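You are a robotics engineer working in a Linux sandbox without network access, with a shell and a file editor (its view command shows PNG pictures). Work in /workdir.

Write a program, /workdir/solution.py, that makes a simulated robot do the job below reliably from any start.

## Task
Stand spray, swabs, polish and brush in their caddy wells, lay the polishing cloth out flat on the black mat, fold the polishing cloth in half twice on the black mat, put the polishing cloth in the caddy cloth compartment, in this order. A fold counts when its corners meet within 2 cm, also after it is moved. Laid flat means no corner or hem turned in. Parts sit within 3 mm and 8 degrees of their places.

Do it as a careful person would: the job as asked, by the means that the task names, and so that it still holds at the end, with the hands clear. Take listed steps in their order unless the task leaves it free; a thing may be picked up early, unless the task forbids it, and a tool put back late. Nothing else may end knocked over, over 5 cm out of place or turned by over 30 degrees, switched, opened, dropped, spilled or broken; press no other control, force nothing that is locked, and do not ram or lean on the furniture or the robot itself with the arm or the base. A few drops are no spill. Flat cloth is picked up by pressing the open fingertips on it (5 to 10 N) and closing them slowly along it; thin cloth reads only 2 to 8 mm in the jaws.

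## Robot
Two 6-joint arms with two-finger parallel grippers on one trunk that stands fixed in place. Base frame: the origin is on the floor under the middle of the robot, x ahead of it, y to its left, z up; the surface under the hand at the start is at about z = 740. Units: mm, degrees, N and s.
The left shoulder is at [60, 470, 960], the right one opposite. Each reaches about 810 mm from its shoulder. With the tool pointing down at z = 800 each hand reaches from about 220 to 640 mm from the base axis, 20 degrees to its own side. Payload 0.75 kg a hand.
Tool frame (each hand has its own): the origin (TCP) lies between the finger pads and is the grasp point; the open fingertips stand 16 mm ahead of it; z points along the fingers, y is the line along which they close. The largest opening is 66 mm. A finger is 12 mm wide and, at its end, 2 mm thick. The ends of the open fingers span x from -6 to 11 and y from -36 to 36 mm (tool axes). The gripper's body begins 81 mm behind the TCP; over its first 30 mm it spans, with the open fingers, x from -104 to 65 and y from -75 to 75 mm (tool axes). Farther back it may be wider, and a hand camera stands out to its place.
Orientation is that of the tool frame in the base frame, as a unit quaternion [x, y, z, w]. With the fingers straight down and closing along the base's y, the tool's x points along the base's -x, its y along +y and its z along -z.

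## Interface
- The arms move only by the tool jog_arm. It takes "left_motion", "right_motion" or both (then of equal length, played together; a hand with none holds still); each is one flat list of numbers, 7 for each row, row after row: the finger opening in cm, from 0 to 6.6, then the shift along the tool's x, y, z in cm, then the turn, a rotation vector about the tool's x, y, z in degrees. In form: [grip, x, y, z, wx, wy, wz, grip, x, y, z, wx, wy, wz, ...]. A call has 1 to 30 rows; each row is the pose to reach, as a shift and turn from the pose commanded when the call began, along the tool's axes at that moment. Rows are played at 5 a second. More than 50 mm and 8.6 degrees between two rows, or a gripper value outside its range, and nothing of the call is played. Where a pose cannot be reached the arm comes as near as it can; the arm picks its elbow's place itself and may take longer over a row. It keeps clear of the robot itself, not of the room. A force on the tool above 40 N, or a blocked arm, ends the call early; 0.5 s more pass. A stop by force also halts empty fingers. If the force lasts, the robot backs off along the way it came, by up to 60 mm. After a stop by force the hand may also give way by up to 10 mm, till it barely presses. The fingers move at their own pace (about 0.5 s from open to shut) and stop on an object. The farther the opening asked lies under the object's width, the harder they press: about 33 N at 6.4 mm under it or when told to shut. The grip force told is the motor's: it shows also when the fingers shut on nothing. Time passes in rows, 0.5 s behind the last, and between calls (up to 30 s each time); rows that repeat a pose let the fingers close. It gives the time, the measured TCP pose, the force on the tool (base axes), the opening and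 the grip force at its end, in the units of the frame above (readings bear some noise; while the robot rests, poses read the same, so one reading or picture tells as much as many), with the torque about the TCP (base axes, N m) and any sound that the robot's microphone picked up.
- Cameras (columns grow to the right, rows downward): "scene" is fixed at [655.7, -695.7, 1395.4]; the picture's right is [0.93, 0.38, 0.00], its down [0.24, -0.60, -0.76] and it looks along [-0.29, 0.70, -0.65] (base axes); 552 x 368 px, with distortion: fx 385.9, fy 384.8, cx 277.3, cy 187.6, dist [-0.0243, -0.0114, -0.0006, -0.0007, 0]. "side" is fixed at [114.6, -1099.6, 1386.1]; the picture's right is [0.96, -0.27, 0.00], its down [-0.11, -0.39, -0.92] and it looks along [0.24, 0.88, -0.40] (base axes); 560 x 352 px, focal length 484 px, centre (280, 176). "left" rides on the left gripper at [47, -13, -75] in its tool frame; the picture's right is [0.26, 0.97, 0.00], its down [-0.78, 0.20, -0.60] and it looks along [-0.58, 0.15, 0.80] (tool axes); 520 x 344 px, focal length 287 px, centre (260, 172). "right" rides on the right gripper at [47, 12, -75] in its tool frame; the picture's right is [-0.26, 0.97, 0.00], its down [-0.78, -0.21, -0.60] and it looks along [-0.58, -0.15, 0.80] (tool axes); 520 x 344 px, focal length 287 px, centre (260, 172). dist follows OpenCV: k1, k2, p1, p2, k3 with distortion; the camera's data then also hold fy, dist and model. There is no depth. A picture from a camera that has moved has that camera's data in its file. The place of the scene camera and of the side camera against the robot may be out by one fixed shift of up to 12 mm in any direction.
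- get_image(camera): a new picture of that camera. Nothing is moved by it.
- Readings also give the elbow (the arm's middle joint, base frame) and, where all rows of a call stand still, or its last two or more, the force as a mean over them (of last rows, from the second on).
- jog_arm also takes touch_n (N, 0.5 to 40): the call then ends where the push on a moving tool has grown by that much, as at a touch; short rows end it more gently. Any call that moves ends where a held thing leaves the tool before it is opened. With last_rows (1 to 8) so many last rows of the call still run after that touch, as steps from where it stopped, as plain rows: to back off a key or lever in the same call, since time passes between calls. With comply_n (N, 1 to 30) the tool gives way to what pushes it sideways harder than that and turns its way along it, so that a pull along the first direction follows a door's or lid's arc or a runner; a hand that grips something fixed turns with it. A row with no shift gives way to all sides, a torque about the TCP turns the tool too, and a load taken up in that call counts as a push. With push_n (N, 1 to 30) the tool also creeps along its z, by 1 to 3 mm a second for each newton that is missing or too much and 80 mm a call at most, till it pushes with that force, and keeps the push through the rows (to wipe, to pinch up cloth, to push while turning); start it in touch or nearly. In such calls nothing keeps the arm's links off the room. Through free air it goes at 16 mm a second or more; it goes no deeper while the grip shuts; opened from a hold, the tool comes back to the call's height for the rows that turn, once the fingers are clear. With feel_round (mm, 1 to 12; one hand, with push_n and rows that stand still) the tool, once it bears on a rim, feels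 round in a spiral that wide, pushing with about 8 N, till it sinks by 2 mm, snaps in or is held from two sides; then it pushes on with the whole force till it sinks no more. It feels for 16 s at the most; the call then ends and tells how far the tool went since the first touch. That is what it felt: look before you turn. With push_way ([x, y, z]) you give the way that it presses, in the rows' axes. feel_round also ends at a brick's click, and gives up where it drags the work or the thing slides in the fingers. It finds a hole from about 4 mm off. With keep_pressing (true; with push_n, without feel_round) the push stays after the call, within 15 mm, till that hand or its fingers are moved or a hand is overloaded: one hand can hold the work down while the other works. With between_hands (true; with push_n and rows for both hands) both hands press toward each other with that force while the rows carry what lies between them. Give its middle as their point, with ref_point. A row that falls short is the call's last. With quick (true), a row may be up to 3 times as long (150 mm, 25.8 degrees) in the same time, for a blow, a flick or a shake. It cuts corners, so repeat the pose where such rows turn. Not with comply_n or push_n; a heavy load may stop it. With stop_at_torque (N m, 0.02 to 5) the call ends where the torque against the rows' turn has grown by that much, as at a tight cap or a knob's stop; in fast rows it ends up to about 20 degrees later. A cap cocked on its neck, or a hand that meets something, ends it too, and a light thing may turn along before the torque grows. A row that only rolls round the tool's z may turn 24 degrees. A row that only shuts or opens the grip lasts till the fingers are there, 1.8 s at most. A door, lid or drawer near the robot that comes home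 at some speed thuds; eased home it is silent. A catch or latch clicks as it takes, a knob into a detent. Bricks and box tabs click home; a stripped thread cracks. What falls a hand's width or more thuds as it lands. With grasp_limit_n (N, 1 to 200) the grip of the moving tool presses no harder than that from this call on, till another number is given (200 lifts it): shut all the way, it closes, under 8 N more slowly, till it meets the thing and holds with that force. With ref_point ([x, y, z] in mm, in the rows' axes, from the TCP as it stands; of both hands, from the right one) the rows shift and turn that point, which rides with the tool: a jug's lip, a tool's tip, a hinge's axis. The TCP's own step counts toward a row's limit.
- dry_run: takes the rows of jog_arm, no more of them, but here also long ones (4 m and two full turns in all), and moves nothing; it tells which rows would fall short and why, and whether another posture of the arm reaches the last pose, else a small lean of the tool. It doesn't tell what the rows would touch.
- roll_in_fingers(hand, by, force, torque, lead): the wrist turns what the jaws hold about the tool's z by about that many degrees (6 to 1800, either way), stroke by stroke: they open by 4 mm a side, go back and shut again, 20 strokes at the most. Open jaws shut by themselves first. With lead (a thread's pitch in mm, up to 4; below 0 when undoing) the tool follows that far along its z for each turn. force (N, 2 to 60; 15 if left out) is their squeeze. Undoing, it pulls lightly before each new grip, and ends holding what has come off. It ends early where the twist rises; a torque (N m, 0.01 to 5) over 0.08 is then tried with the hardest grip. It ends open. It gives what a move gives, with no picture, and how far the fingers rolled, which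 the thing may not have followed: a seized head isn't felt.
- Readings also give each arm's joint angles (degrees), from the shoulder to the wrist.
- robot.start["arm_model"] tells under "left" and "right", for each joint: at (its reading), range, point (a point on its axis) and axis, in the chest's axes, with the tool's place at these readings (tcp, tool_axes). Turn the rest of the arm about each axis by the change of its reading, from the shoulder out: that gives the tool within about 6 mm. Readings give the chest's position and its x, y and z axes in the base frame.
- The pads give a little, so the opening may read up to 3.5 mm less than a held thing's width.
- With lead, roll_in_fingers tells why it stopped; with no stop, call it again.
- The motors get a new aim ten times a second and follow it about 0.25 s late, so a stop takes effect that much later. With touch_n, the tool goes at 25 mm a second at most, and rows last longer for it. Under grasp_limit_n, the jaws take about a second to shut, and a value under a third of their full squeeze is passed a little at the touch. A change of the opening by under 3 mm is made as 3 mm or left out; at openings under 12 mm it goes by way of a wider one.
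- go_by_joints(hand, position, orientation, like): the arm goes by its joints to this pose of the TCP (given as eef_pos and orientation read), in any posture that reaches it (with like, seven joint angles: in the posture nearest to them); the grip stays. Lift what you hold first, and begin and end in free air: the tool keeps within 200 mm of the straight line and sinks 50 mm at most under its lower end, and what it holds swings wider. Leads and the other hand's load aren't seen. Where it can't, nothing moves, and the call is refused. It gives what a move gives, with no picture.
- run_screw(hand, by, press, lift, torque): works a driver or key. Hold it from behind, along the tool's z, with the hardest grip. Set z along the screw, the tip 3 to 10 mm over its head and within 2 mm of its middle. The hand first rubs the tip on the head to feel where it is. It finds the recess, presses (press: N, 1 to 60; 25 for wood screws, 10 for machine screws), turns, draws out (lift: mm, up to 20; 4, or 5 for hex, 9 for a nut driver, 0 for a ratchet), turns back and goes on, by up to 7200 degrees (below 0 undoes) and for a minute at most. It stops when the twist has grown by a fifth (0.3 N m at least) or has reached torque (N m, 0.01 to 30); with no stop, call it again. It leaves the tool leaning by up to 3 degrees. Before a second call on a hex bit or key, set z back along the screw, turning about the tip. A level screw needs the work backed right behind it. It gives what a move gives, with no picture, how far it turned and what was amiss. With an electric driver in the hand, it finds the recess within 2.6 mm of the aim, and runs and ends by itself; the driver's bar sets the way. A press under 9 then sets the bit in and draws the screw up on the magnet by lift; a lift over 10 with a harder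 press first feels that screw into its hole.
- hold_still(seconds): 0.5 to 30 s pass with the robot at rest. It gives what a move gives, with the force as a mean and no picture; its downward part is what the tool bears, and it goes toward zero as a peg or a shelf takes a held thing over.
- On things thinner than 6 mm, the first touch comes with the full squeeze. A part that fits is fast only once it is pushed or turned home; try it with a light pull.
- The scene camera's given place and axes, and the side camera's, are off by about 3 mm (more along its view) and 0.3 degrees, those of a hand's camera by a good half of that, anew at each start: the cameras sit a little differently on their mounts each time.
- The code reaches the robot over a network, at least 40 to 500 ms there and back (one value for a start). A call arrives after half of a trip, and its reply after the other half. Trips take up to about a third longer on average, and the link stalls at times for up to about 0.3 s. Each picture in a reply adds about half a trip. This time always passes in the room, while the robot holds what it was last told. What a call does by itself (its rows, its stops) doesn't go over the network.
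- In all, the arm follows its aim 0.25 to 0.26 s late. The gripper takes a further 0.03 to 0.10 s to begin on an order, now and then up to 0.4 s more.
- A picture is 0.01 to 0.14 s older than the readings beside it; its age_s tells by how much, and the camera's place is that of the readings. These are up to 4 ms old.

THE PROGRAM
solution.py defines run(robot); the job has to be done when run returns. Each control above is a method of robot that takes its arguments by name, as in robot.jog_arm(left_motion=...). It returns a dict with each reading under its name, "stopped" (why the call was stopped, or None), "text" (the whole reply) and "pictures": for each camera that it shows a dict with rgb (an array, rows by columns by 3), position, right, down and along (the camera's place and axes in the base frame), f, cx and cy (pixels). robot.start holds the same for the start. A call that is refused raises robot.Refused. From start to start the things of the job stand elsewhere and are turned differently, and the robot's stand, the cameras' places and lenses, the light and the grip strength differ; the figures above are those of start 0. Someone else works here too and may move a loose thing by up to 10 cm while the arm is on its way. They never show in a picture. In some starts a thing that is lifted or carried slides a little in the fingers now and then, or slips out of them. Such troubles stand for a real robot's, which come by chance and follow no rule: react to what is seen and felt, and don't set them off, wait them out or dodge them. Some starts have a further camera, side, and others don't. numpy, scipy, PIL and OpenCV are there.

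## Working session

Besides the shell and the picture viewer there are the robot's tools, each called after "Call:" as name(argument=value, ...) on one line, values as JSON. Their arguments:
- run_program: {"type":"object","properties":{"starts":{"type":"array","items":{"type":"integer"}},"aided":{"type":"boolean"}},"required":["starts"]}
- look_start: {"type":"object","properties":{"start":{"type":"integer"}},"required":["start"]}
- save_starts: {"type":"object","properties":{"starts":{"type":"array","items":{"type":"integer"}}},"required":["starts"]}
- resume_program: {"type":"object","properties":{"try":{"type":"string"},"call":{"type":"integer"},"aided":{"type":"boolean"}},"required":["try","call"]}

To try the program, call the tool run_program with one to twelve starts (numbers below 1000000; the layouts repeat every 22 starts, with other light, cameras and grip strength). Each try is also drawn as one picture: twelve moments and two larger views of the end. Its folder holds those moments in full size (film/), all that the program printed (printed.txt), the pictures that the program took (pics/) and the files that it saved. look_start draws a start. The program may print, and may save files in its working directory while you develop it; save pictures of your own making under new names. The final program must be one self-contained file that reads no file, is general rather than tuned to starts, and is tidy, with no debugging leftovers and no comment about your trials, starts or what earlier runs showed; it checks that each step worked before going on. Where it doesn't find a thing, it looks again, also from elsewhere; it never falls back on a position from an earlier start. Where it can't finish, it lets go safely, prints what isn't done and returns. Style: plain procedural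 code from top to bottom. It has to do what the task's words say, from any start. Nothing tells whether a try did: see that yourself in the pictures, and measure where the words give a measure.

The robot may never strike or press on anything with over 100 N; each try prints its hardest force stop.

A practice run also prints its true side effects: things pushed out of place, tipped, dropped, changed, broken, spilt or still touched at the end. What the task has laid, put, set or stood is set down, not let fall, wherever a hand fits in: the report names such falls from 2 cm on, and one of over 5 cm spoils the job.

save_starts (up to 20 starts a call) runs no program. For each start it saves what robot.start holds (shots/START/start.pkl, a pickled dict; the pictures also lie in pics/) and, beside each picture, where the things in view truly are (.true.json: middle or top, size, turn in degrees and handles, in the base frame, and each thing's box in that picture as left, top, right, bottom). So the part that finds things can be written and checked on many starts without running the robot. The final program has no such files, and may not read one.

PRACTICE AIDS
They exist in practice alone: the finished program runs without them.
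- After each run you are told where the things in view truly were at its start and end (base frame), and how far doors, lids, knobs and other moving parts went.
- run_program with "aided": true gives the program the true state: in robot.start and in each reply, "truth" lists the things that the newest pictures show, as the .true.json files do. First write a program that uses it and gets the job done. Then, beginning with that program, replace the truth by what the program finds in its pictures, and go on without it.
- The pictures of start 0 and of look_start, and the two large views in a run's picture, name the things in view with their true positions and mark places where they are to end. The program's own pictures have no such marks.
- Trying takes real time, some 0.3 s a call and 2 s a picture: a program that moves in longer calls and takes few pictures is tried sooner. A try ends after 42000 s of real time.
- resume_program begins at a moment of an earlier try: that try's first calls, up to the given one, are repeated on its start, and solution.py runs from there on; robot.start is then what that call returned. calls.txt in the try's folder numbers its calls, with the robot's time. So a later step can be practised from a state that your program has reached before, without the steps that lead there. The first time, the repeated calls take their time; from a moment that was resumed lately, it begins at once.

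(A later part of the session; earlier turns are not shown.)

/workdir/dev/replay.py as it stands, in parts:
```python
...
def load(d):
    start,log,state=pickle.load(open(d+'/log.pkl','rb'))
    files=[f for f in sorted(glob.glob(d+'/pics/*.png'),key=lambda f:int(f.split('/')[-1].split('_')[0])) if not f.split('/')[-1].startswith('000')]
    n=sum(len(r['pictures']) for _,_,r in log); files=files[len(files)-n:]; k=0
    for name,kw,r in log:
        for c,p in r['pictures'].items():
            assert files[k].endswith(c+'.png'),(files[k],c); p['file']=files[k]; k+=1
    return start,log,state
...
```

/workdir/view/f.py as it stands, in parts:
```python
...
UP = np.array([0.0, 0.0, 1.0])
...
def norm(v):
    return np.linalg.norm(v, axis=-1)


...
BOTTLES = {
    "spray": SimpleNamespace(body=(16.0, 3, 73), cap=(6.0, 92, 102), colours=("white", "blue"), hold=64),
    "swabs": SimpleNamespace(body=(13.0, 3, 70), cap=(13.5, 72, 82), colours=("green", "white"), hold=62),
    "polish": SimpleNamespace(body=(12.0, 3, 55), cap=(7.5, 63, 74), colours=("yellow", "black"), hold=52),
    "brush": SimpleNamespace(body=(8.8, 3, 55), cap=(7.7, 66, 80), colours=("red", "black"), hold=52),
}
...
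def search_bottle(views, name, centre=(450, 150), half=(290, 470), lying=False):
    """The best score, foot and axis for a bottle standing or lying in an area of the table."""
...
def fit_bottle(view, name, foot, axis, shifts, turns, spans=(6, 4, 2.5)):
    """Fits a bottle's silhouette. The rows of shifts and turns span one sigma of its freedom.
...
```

View /workdir/view/m.png

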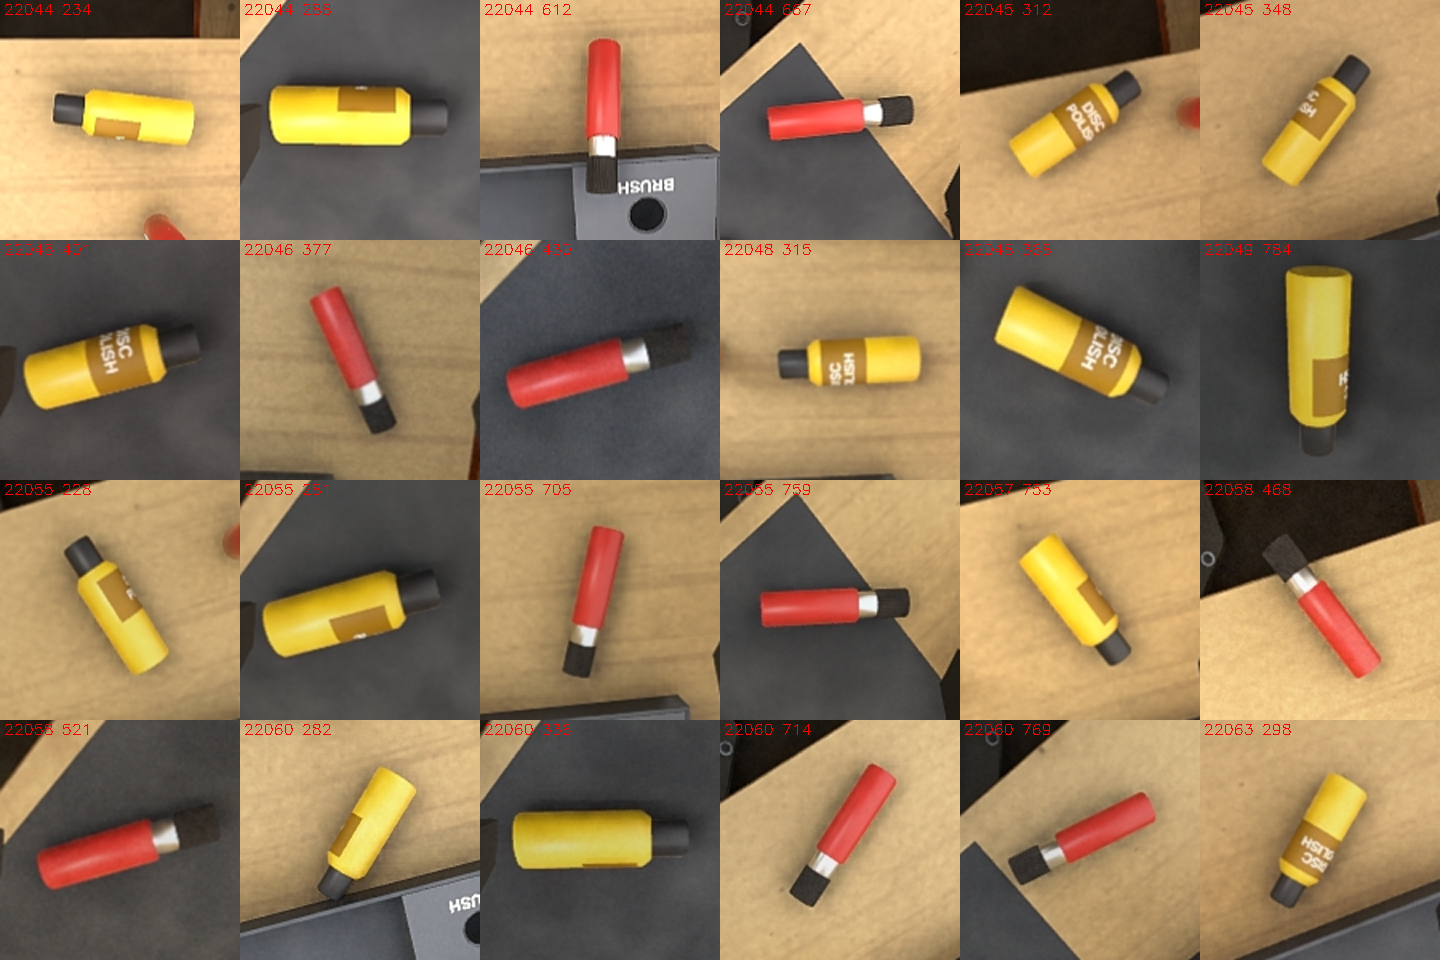

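```bash
cd /workdir && cmp solution.py dev/final_060.py && echo "solution = validated 060"; cat > dev/t_lie.py <<'E'
import pickle,glob,numpy as np,sys,time
exec(open('view/f.py').read())
def postures(views,name,centre,half):
    out=[]
    s,foot,axis=search_bottle(views,name,centre,half)
    if s>0.25: out.append(('S',foot,axis))
    s,foot,axis=search_bottle(views,name,centre,half,True)
    top=BOTTLES[name].body[2]
    if s>0.25:
        for sign in (1,-1):
            for slide in (-12,-4,4,12): out.append(('L',foot+(top/2+slide)*axis-sign*top/2*axis,sign*axis))
    res=[]
    for k,foot,axis in out:
        Q=[]
        for v in views:
            foot,axis,q=fit_bottle(v,name,foot,axis,3*np.eye(3)[:2],[0.1*UP]); Q.append(q)
        res.append((np.mean(sorted(Q)[-2:]),k,foot,axis))
    return res
from multiprocessing import Pool
def one(f):
    L=[]
    for d,i,n,a,vs in pickle.load(open(f,'rb'))[0]:
        if len(vs)>1: continue
        t0=time.time(); R=postures(vs,n,a['centre'][:2],(90,90))
        if not R: L.append(f'{d} {i} {n} nothing'); continue
        q,k,foot,axis=max(R,key=lambda r:r[0]); err=norm((foot+axis*BOTTLES[n].cap[2]/2-a['centre'])[:2])
        qs=max([r[0] for r in R if r[1]=='S'],default=0); ql=max([r[0] for r in R if r[1]=='L'],default=0); rev=max([r[0] for r in R if r[3]@axis<-.5],default=0)
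        ok=(k=='L')==(a['tilt']>30) and err<9
        L.append(f"{'ok ' if ok else 'BAD'} {d} {i} {n} t{a['tilt']} {k} err{err:.0f} S{qs:.2f} L{ql:.2f} rev{rev:.2f} {time.time()-t0:.1f}s")
    return L
print('\n'.join(sum(Pool(2).map(one,sorted(glob.glob('view/lie_*.pkl'))),[])))
E
OMP_NUM_THREADS=1 timeout 550 python3 dev/t_lie.py > view/lie.txt 2>&1; grep -c ^ok view/lie.txt; grep -v ^ok view/lie.txt | head -30; grep "^ok.*\(polish\|brush\) t[6-9][0-9]" view/lie.txt | cut -c4- | awk 'NR%2' | head -30; grep "^ok.* t[0-9] " view/lie.txt | sort -k8 | head -8
```

```text
solution = validated 060
0
multiprocessing.pool.RemoteTraceback: 
"""
Traceback (most recent call last):
  File "/workdir/dev/t_lie.py", line 24, in one
    t0=time.time(); R=postures(vs,n,a['centre'][:2],(90,90))
                      ~~~~~~~~^^^^^^^^^^^^^^^^^^^^^^^^^^^^^^
  File "/workdir/dev/t_lie.py", line 5, in postures
    s,foot,axis=search_bottle(views,name,centre,half)
                ~~~~~~~~~~~~~^^^^^^^^^^^^^^^^^^^^^^^^
  File "<string>", line 855, in search_bottle
  File "<string>", line 109, in frame
AttributeError: 'types.SimpleNamespace' object has no attribute 'x'
"""

The above exception was the direct cause of the following exception:

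Traceback (most recent call last):
  File "/workdir/dev/t_lie.py", line 31, in <module>
    print('\n'.join(sum(Pool(2).map(one,sorted(glob.glob('view/lie_*.pkl'))),[])))
                        ~~~~~~~~~~~^^^^^^^^^^^^^^^^^^^^^^^^^^^^^^^^^^^^^^^^^
```

```bash
cd /workdir && cmp solution.py dev/final_060.py && echo same && wc -l solution.py src/*.py && ls runs | tail -30
```

```text
same
  1990 solution.py
   648 src/a_core.py
   453 src/b_bottles.py
   375 src/c_hands.py
   139 src/c_see.py
   480 src/d_cloth.py
    26 src/z_main.py
  4111 total
054_start1024
055_start1013
056_start1013
057_start1013
058_start1013
059_start1024
060_start1025
060_start1026
060_start1027
060_start1028
060_start1029
060_start1030
060_start1031
060_start1032
060_start1033
060_start1034
060_start1035
060_start1036
061_start22044
061_start22045
061_start22046
061_start22048
061_start22049
061_start22051
061_start22054
061_start22055
061_start22057
061_start22058
061_start22060
061_start22063
```

```bash
cd /workdir && cat src/b_bottles.py
```

```text
# ---------------------------------------------------------------- finding the bottles

# body and cap: radius, lowest and highest point of the cylinder; hold: height of the grasp point
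BOTTLES = {
    "spray": SimpleNamespace(body=(16.0, 3, 73), cap=(6.0, 92, 102), colours=("white", "blue"), hold=64),
    "swabs": SimpleNamespace(body=(13.0, 3, 70), cap=(13.5, 72, 82), colours=("green", "white"), hold=62),
    "polish": SimpleNamespace(body=(12.0, 3, 55), cap=(7.5, 63, 74), colours=("yellow", "black"), hold=52),
    "brush": SimpleNamespace(body=(8.8, 3, 55), cap=(7.7, 66, 80), colours=("red", "black"), hold=52),
}
# the mix of red, green and blue in which each colour stands out from table, mat and caddy
INK = {"white": (0, 0, 1), "blue": (-1, 0, 1), "green": (-1, 1, 0), "yellow": (0, 1, -1), "red": (1, -1, 0),
       "black": (0, -1, 0)}


def colour_map(view, colour):
    """How much each pixel has this colour, from 0 to 1."""
    r, g, b = np.moveaxis(view.rgb / view.light[..., None], -1, 0)
    if colour == "blue":
        return ramp(b - g, 0.22, 0.38) * ramp(b - r, 0.35, 0.55)
    if colour == "green":
        return ramp(g - np.maximum(r, b), 0.25, 0.5)
    if colour == "yellow":
        return ramp(g - b, 0.44, 0.62) * ramp(-np.abs(r - g - 0.3), -0.4, -0.28)
    if colour == "red":
        return ramp(r - g, 0.42, 0.7) * ramp(b - g, -0.5, -0.38)
    if colour == "black":
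        return ramp(-view.light, -160, -125) * ramp(-view.colourful, -0.5, -0.33)
    return ramp(view.light, 125, 160) * ramp(-view.colourful, -0.38, -0.25)


def bottle_evidence(view, name, feet, axis):
    """For each foot: how well the picture shows this bottle there, and how much of it is in sight."""
    bottle = BOTTLES[name]
    body, cap = (colour_map(view, colour) for colour in bottle.colours)
    if name == "spray":
        body = np.maximum(body, cap)
    height = (view.p - feet) @ axis
    towards = view.p - feet - height[:, None] * axis
    distance, towards = norm(towards), unit(towards)
    side = np.cross(axis, towards)

    def share(image, places, hiding):
        h, t, s = np.array(places, float).T[..., None]
        pixels = project(view, feet + h[..., None] * axis + t[..., None] * towards + s[..., None] * side)
        seen = sample(view.free, pixels, 0)
        for radius, low, top in hiding:
            for level in np.linspace(low, top, 4):
                way = (level - h) / (height - h)
                seen = seen * ((way < 0) | (np.hypot(t + way * (distance - t), s * (1 - way)) > radius + 1))
        return (sample(image, pixels) * seen).sum(0) / np.maximum(seen.sum(0), 1), seen.mean(0)

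    radius, _, top = bottle.body
    heights = np.linspace(18, top - 4, 6)
    inner, seen = share(body, [(h, t * radius, s * radius) for h in heights
                               for t, s in ((0.7, -0.6), (0.9, 0), (0.7, 0.6))], [bottle.cap])
    outer, _ = share(body, [(h, 0, s * (radius + 5)) for h in heights for s in (-1, 1)]
                     + [(0, radius + 6, 0), (0, radius + 12, 0)], [bottle.body, bottle.cap])
    radius, _, top = bottle.cap
    crown, cap_seen = share(cap, [(top - 2, *(radius * 0.6 * direction(a))) for a in range(6)], [])
    return np.sqrt(np.maximum(inner - outer, 0) * (0.05 + 0.95 * crown)), seen * cap_seen


def search_bottle(views, name, centre=(450, 150), half=(290, 470), lying=False):
    """The best score, foot and axis for a bottle standing or lying in an area of the table."""
    radius, _, top = BOTTLES[name].body
    middles = at(table_grid(centre, half, 3.0).reshape(-1, 2), TABLE + (radius if lying else top / 2))
    coloured = sum(sample(colour_map(view, colour), project(view, middles), 0) for view in views
                   for colour in BOTTLES[name].colours if colour != "black")
    x, y = to_frame(frame("mat"), middles).T
    middles = middles[(coloured > 0.4) & (x > -280) & (y < 560)]
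    axes = at(direction(np.radians(np.arange(0, 360, 10))).T, 0) if lying else UP[None]
    best = (0.0, None, None)
    for axis in axes if len(middles) else []:
        feet = middles - axis * top / 2
        fits, seen = np.moveaxis([bottle_evidence(view, name, feet, axis) for view in views], 1, 0)
        score = (fits * seen).sum(0) / (seen.sum(0) + 0.2)
        if score.max() > best[0]:
            best = (score.max(), feet[score.argmax()], axis)
    dbg("search", name, lying, *best)
    return best


def bottle_outline(name, foot, axis, eye):
    """Points on the silhouette of body and cap as seen from eye, the way along it and the way into it."""
    towards = eye - foot - ((eye - foot) @ axis) * axis
    distance, towards = norm(towards), unit(towards)
    side = np.cross(axis, towards)
    rows = []
    for (radius, low, top), end in ((BOTTLES[name].body, 1), (BOTTLES[name].cap, -1)):
        angle = np.arccos(min(radius / distance, 0.95))
        for sign in (-1, 1):
            radial = np.cos(angle) * towards + sign * np.sin(angle) * side
            rows += [(foot + h * axis + radius * radial, axis, -radial)
                     for h in np.linspace(low + 2, top - 2, 10 + 5 * end)]
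        for angle in np.linspace(-1.1, 1.1, 13):
            radial = end * (np.cos(angle) * towards + np.sin(angle) * side)
            rim = foot + (1.5 if end > 0 else top - 0.3) * axis + (radius - 0.2) * radial
            rows.append((rim, np.cross(axis, radial), -radial))
    return np.moveaxis(np.array(rows), 1, 0)


def fit_bottle(view, name, foot, axis, shifts, turns, spans=(6, 4, 2.5)):
    """Fits a bottle's silhouette. The rows of shifts and turns span one sigma of its freedom.

    The turns are about the grasp point. Returns foot, axis and the share of the outline that fits.
    """
    freedom = np.array([np.r_[v, 0, 0, 0] for v in shifts] + [np.r_[0, 0, 0, v] for v in turns])
    hold = BOTTLES[name].hold
    body, cap = (view.rgb @ INK[colour] for colour in BOTTLES[name].colours)

    def placed(v):
        change = v @ freedom
        turned = rot(change[3:]) @ axis
        return foot + change[:3] + hold * (axis - turned), turned

    x = np.zeros(len(freedom))
    for span in spans:
        points, tangents, inward = bottle_outline(name, *placed(x), view.p)
        pixels = project(view, points)
        normals = unit((project(view, points + tangents) - pixels)[:, ::-1] * [-1, 1])
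        normals *= np.sign(((project(view, points + inward) - pixels) * normals).sum(1))[:, None]
        offsets = np.arange(-span - 3, span + 3.1, 0.5)
        lines = pixels[:, None] + normals[:, None] * offsets[:, None]
        free = sample(view.free, lines) > 0.99
        profiles = np.r_[sample(body, lines[:43]), sample(cap, lines[43:])]
        found, shift = strongest_step(profiles, free[:, :-12] & free[:, 12:], offsets, 10)
        edges = pixels + normals * shift[:, None]

        def residual(v):
            return ((project(view, bottle_outline(name, *placed(v), view.p)[0]) - edges) * normals).sum(1)[found]

        x, _ = robust_fit(residual, x, np.zeros(len(x)), np.eye(len(x)), span / 2, span / 3)
    return (*placed(x), (np.abs(residual(x)) < 1.5).sum() / max(free[:, 6:-6].all(1).sum(), 20))


def sight_bottle(view, name, reach=130):
    """Updates a standing bottle's place from one picture; tells whether it was seen."""
    score, *found = search_bottle([view], name, S.bottles[name][0][:2], (reach, reach))
    if score > 0.4:
        foot, axis, quality = fit_bottle(view, name, *found, 3 * np.eye(3)[:2], [])
        dbg("sight", name, foot, quality, truth(TRUE[name]) and truth(TRUE[name])["centre"])
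        S.bottles[name] = (foot, axis) if quality > 0.4 else found
    return score > 0.4


def survey():
    """Looks over the table until every bottle that is not in its well has been seen."""
    names = [name for name in BOTTLES if name not in S.filled]
    views = []
    for x, yaw in ((320, 0.0), (450, -0.5), (290, -1.2), (580, None)):
        views += [calibrate(snap_at("left", at((x, y), TABLE + 30), 340, yaw, 0.36)) for y in range(420, -90, -100)]
        best = {name: search_bottle(views, name) for name in names}
        for name in names:
            if best[name][0] < 0.55:
                best[name] = max(best[name], search_bottle(views, name, lying=True), key=lambda option: option[0])
            S.bottles[name] = best[name][1:] if best[name][0] > 0.25 else None
        if min(option[0] for option in best.values()) > 0.5:
            return


def other_bottles(name):
    """Place, radius and top of every other bottle."""
    return [(place[0][:2], BOTTLES[other].body[0], place[0][2] + BOTTLES[other].cap[2] * place[1][2])
            for other, place in S.bottles.items() if other != name and place]


# ---------------------------------------------------------------- righting a fallen bottle

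# how far the fingers lean towards a lying bottle's foot, so that they lean about as far once it stands
SLANT = 0.8


def free_places(name):
    """Places in front of the caddy and on the mat, those with the most room round them first."""
    places = from_frame(frame("mat"), table_grid((-75, 240), (120, 220), 20).reshape(-1, 2))
    places = places[np.abs(norm(places - SHOULDER["left"][:2]) - 400) < 165]
    room = (np.abs(to_frame(frame("caddy"), places)) - CADDY_HALF).max(1)
    cloth = map_cloth([snap("scene")])
    for xy in [xy for xy, _, _ in other_bottles(name)] + ([cloth.middle, *cloth.edge[::10]] if cloth else []):
        room = np.minimum(room, norm(places - xy))
    return places[np.argsort(-room)[:(room > 40).sum()]]


def hand_fits(name, p, axes):
    """The left hand can go down to a pose, clear of the room, the caddy's walls and the other bottles."""
    jaws = to_frame(frame("caddy"), p + np.outer([-1, 1], (BOTTLES[name].body[0] + 16) * axes[:, 1]))
    middles, radii = p + HAND_BALLS[:, :3] @ axes.T, HAND_BALLS[:, 3]
    return (((np.abs(jaws) > CADDY_HALF + 4).any(1).all() or (np.abs(jaws - COMPARTMENT) < 95).all())
            and all((norm(middles - np.clip(middles, at(xy, TABLE), at(xy, top))) > radii + radius + 6).all()
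                    for xy, radius, top in other_bottles(name))
            and clear_of_room(p, axes, TABLE) and all(reachable("left", at(p, z), axes) for z in (p[2], TABLE + 170)))


def plan_righting(name):
    """The poses in which to take a lying bottle and to set it down, if there are any.

    It is set upright where there is room to take it on the slant, and otherwise laid down where there is such room.
    """
    foot, axis = S.bottles[name]
    xy, to_foot = (foot + (BOTTLES[name].body[2] / 2 + 4) * axis)[:2], heading(-axis)
    ends = [(place, outward("left", place) + turn)
            for place, turn in product(free_places(name), sorted(np.arange(-3, 3, 0.25), key=abs))]
    p, axes = tip_pose((xy, to_foot, SLANT))
    for place, yaw in ends if hand_fits(name, p, axes) else []:
        upright = tool_axes(yaw, SLANT - np.pi / 2)
        stand = at(place, TABLE) + upright @ axes.T @ (p - foot), upright
        if hand_fits(name, *stand):
            return [(p, axes), stand]
    for lean, flip in product((0.0, 0.25, -0.25, 0.5, -0.5), (0, np.pi)):
        take = tip_pose((xy, to_foot + flip, lean))
        for place, yaw in ends if hand_fits(name, *take) else []:
            grips = (place, yaw + flip, lean), (place, yaw - 0.15, SLANT), (place, yaw + 0.15, SLANT)
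            if all(hand_fits(name, *tip_pose(grip)) for grip in grips):
                return [take, tip_pose(grips[0])]
    return []


def right_bottle(name):
    """Takes one step towards standing a fallen bottle on the table again."""
    foot, axis = S.bottles[name]
    view = calibrate(snap_at("left", foot + 35 * axis, 250, row=0.2))
    score, *found = search_bottle([view], name, foot[:2], (130, 130), lying=True)
    if score < 0.25:
        return
    foot, axis, quality = fit_bottle(view, name, *found, 3 * np.eye(3)[:2], [0.1 * UP])
    S.bottles[name] = (foot, axis) if quality > 0.4 else found
    dbg("TRY lying", name, foot + axis * BOTTLES[name].cap[2] / 2, np.degrees(heading(axis)), score, quality, truth(TRUE[name]))
    wide = 2 * BOTTLES[name].body[0] + 22
    for (p, axes), (before, after) in zip(plan_righting(name), ((wide, 0), (0, wide))):
        dbg("TRY goal", p, np.degrees([heading(axes[:, 1]) - np.pi / 2, np.arcsin(-axes[2, 0])]))
        # the wrist turns from its plain posture and back to it, so that it never meets its stops
        turns = tool_axes(outward("left", p)), tool_axes(heading(axes[:, 1]) - np.pi / 2), axes
        way = [(at(within_reach("left", p[:2]), TABLE + 170), turned) for turned in turns]
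        if not move({"left": way + [(p + 50 * UP, axes)]}, 130, {"left": before}):
            creep("left", p - 10 * UP, axes, 6, free_above=p[2] + 32)
        dbg("TRY down", pose("left")[0] - p, S.reading["left_wrist_force"], snap("left") and "", truth(TRUE[name]))
        rebase("left", np.array([0.7, 0.7, 0.5]))
        set_grip("left", wide - 16, 2)
        set_grip("left", after, 4)
        dbg("TRY grip", grip_width("left"), snap("left") and "", truth(TRUE[name]))
        if not holding(name):
            set_grip("left", wide)
        move({"left": way[::-1]}, 100)
        if not holding(name):
            break


# ---------------------------------------------------------------- standing the bottles in their wells

def well_rim(name):
    return at(from_frame(frame("caddy"), WELLS[name][:2]), CADDY_TOP)


def grasp_axes(name, point):
    """The most upright reachable tool axes that keep the open fingers away from the other bottles."""
    best = (-np.inf, None)
    for turn in np.radians(np.arange(-75, 76, 7.5)):
        for lean in np.radians(np.arange(0, 41, 4)):
            axes = tool_axes(outward("left", point) + turn, lean)
            if all(reachable("left", point + height * UP, axes) for height in (0, 50, 110)):
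                room = 25.0
                for xy, radius, top in other_bottles(name):
                    x, y = np.abs(to_frame(np.r_[point[:2], outward("left", point) + turn], xy))
                    half_span = BOTTLES[name].body[0] + 16 + 0.45 * max(top + TIP - point[2], 0)
                    room = min(room, norm(np.maximum([x - 18, y - half_span], 0)) - radius)
                best = max(best, (room - 4 * abs(turn) - 60 * lean, axes), key=lambda option: option[0])
                break
    return best[1]


def creep(hand, goal, axes, step=4.0, free_above=0.0):
    """Goes straight down in short steps while working off the sideways error.

    Below the height free_above it ends where the hand no longer follows; tells whether it arrived.
    """
    height = pose(hand)[0][2]
    while height > goal[2] + 0.01:
        height = max(height - step, goal[2])
        free = pose(hand)[0][2] > free_above
        lag = pose(hand)[0][2] - aim(hand)[0][2]
        rebase(hand, np.array([0.7, 0.7, 0.7 * free]), 0.3 * free)
        if go(hand, at(goal, height), axes, speed=5 * step + 5) or (not free and lag > 7):
            return False
    return abs(pose(hand)[0][2] - goal[2]) < 4


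def pick_standing(name):
    """Takes a standing bottle; returns its foot and axis in the tool's frame, or None."""
    bottle = BOTTLES[name]
    opening = min(2 * bottle.body[0] + 26, OPEN)
    for _ in range(4):
        foot = S.bottles[name][0]
        point = foot + bottle.hold * UP
        axes = grasp_axes(name, point)
        if axes is None:
            return None
        above = max([TABLE + bottle.cap[2]] + [top for xy, _, top in other_bottles(name) if norm(xy - foot[:2]) < 110])
        back = -35 * direction(heading(-axes[:, 0]))
        travel("left", at(point[:2] + back, above + 45), axes, TABLE + 150, opening=OPEN)
        if not sight_bottle(look("left"), name):
            return None
        if norm(S.bottles[name][0] - foot) > 20:
            continue
        foot = S.bottles[name][0]
        go("left", at(foot, above + 30), axes, 120, opening)
        settle({"left": (at(foot, above + 30), axes)}, 2.5, 2)
        if not sight_bottle(look("left"), name, 24) or norm(S.bottles[name][0] - foot) > 8:
            continue
        point = S.bottles[name][0] + bottle.hold * UP
        if go("left", point + 16 * UP, axes, 70):
            go("left", at(point, above + 45))
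            continue
        creep("left", point, axes, 8)
        settle({"left": (point, axes)}, 1.8, 2)
        set_grip("left", 2 * bottle.body[0] + 6, 2)
        set_grip("left", 0, 4)
        p, axes = pose("left")
        dbg("grip", name, grip_width("left"), p - point, S.reading["left_finger_force"])
        if holding(name):
            in_tool = axes.T @ (S.bottles[name][0] - p)
            return in_tool - [0, (in_tool + bottle.hold * axes[2])[1], 0], axes[2]
        set_grip("left", opening)
        go("left", at(point, above + 45))
    return None


def holding(name):
    return -6 < grip_width("left") - 2 * BOTTLES[name].body[0] < 3


def carry_route(name, start, end):
    """A short way for a bottle's foot that stays low and clear of the other bottles."""
    best = (np.inf, None, None)
    for via in [(start + end) / 2] + list(table_grid((start + end) / 2, (150, 150), 30).reshape(-1, 2)):
        route = np.r_[np.linspace(start, via, 20), np.linspace(via, end, 20)]
        height = CADDY_TOP + 32
        for xy, radius, top in other_bottles(name):
            if norm(route - xy).min() < min(radius + 44, norm(start - xy) - 1, norm(end - xy) - 1):
                height = max(height, top + 28)
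        in_reach = 220 < norm(via - SHOULDER["left"][:2]) < 570
        cost = norm(via - start) + norm(end - via) + 5 * height + 1000 * (not in_reach)
        best = min(best, (cost, via, height), key=lambda option: option[0])
    return best[1:]


def upright_axes(held, yaw):
    """Tool axes that hold the bottle upright, with the fingers closing across the heading yaw."""
    up = held[1]
    across = unit(np.array([0.0, 1.0, 0.0]) - up[1] * up)
    return rz(yaw) @ np.array([np.cross(across, up), across, up])


def measure_held(name, held):
    """Looks at the bottle in the hand and at the caddy; returns the bottle's foot and axis in the tool's frame."""
    view = look("left")
    p, axes = pose("left")
    fits = []
    for slide, swing in [(0, 0)] + [(slide, swing) for slide in (0, 7, 14, 21) for swing in (0, -0.15, 0.15)]:
        turn = ry(swing)
        fits.append(fit_bottle(view, name, p + axes @ turn @ (held[0] - slide * held[1]), axes @ turn @ held[1],
                               axes.T * [[3], [1.5], [3]], axes.T[:2] * [[0.015], [0.04]], (10, 6, 4, 2.5)))
        if fits[0][2] > 0.7:
            break
    foot, axis, quality = max(fits, key=lambda fit: fit[2])
    dbg("held", name, axes.T @ (foot - p), axes.T @ axis * 57, quality, len(fits), "off", foot - well_rim(name), truth(TRUE[name]))
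    return (axes.T @ (foot - p), axes.T @ axis) if quality > 0.5 else held


def insert(name, held):
    """Carries the held bottle to its well and stands it in; tells whether it went home."""
    p, axes = pose("left")
    start = (p + axes @ held[0])[:2]
    via, height = carry_route(name, start, well_rim(name)[:2])
    yaw = frame("caddy")[2]
    first, last = aim("left")[1], upright_axes(held, yaw)
    middle = rot(rotvec(last @ first.T) / 2) @ first
    for xy, turned in ((start, first), (via, middle), (well_rim(name), last)):
        go("left", at(xy, height + 6) - turned @ held[0], turned, 130)
        if not holding(name):
            return False
        rebase("left", 0.5, 0.3)
    for _ in range(3):
        for gap in (30, 12, 3):
            axes = upright_axes(held, yaw)
            goal = well_rim(name) + gap * UP - axes @ held[0]
            if pose("left")[0][2] > goal[2] + 24:
                go("left", goal + 14 * UP, axes, 70)
            creep("left", goal, axes, 6 if gap > 10 else 3, free_above=goal[2] - gap + 10)
            held = measure_held(name, held)
        goal = well_rim(name) - axes @ held[0]
        if not creep("left", goal - 14 * UP, axes, 3, free_above=goal[2] + 10):
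            dbg("blocked", pose("left")[0] - goal, S.reading["left_wrist_force"])
            feel = {"feel_round": 4} if pose("left")[0][2] > goal[2] - 5 else {}
            play({"left": [(*aim("left"), 0)] * 8}, push_n=7, push_way=[float(v) for v in -axes[2]], **feel)
            rebase("left")
        dbg("sunk", pose("left")[0] - goal, S.reading["left_wrist_force"])
        loosen("caddy", 1.5, 0.01)
        if pose("left")[0][2] < goal[2] - 8 and norm((pose("left")[0] - goal)[:2]) < 7.5:
            creep("left", at(pose("left")[0], goal[2] - 30), axes, 4, free_above=np.inf)
            dbg("home", pose("left")[0] - goal, S.reading["left_wrist_force"], truth(TRUE[name]))
            return True
        go("left", goal + 30 * UP, axes, 70)
        held = measure_held(name, held)
        if not holding(name):
            return False
        if norm(held[1] - first.T @ UP) > 0.09:
            break
    stand_back(name, held, (start, via), height, heading(-first[:, 0]))
    return False


def stand_back(name, held, route, height, yaw):
    """Stands the held bottle on the table where it came from."""
    axes = upright_axes(held, yaw)
    for xy in (well_rim(name), *route[::-1]):
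        go("left", at(xy, height + 6) - axes @ held[0], axes, 130)
        rebase("left", 0.5, 0.3)
    goal = at(route[0], TABLE) - axes @ held[0]
    creep("left", goal - 8 * UP, axes, 4, free_above=goal[2] + 4)


def seated(name):
    """Looks whether the bottle stands on the floor of its well."""
    seat = at(well_rim(name), CADDY_FLOOR)
    view = calibrate(snap_at("left", seat + 40 * UP, 230, frame("caddy")[2] - 0.9, row=-0.15))
    foot, _, quality = fit_bottle(view, name, seat, UP, np.diag([0.7, 0.7, 5.0]), [])
    shown = bottle_evidence(view, name, seat[None], UP)[0][0]
    dbg("seated", name, foot - seat, quality, shown, truth(TRUE[name]), truth("disc") and truth("disc")["centre"])
    return quality > (0.33 if shown > 0.12 else 0.6) and foot[2] < seat[2] + 4


def stand_bottle(name):
    for _ in range(9):
        if not S.bottles.get(name):
            survey()
        if S.bottles[name] and S.bottles[name][1][2] < 0.5:
            right_bottle(name)
            S.bottles[name] = None
        held = S.bottles[name] and pick_standing(name)
        home = held and insert(name, held)
        rebase("left", np.array([0.7, 0.7, 0.5]))
        go("left", aim("left")[0], opening=2 * BOTTLES[name].body[0] + 22)
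        go("left", at(aim("left")[0], TABLE + 170), speed=120)
        set_grip("left", OPEN, 2)
        if home and seated(name):
            S.filled.add(name)
            S.bottles[name] = (at(well_rim(name), CADDY_FLOOR), UP)
            return
        dbg("RETRY", name, held, home, truth(TRUE[name]))
        S.bottles[name] = None
    raise Unfinished(f"the {name} would not go into its well")
```

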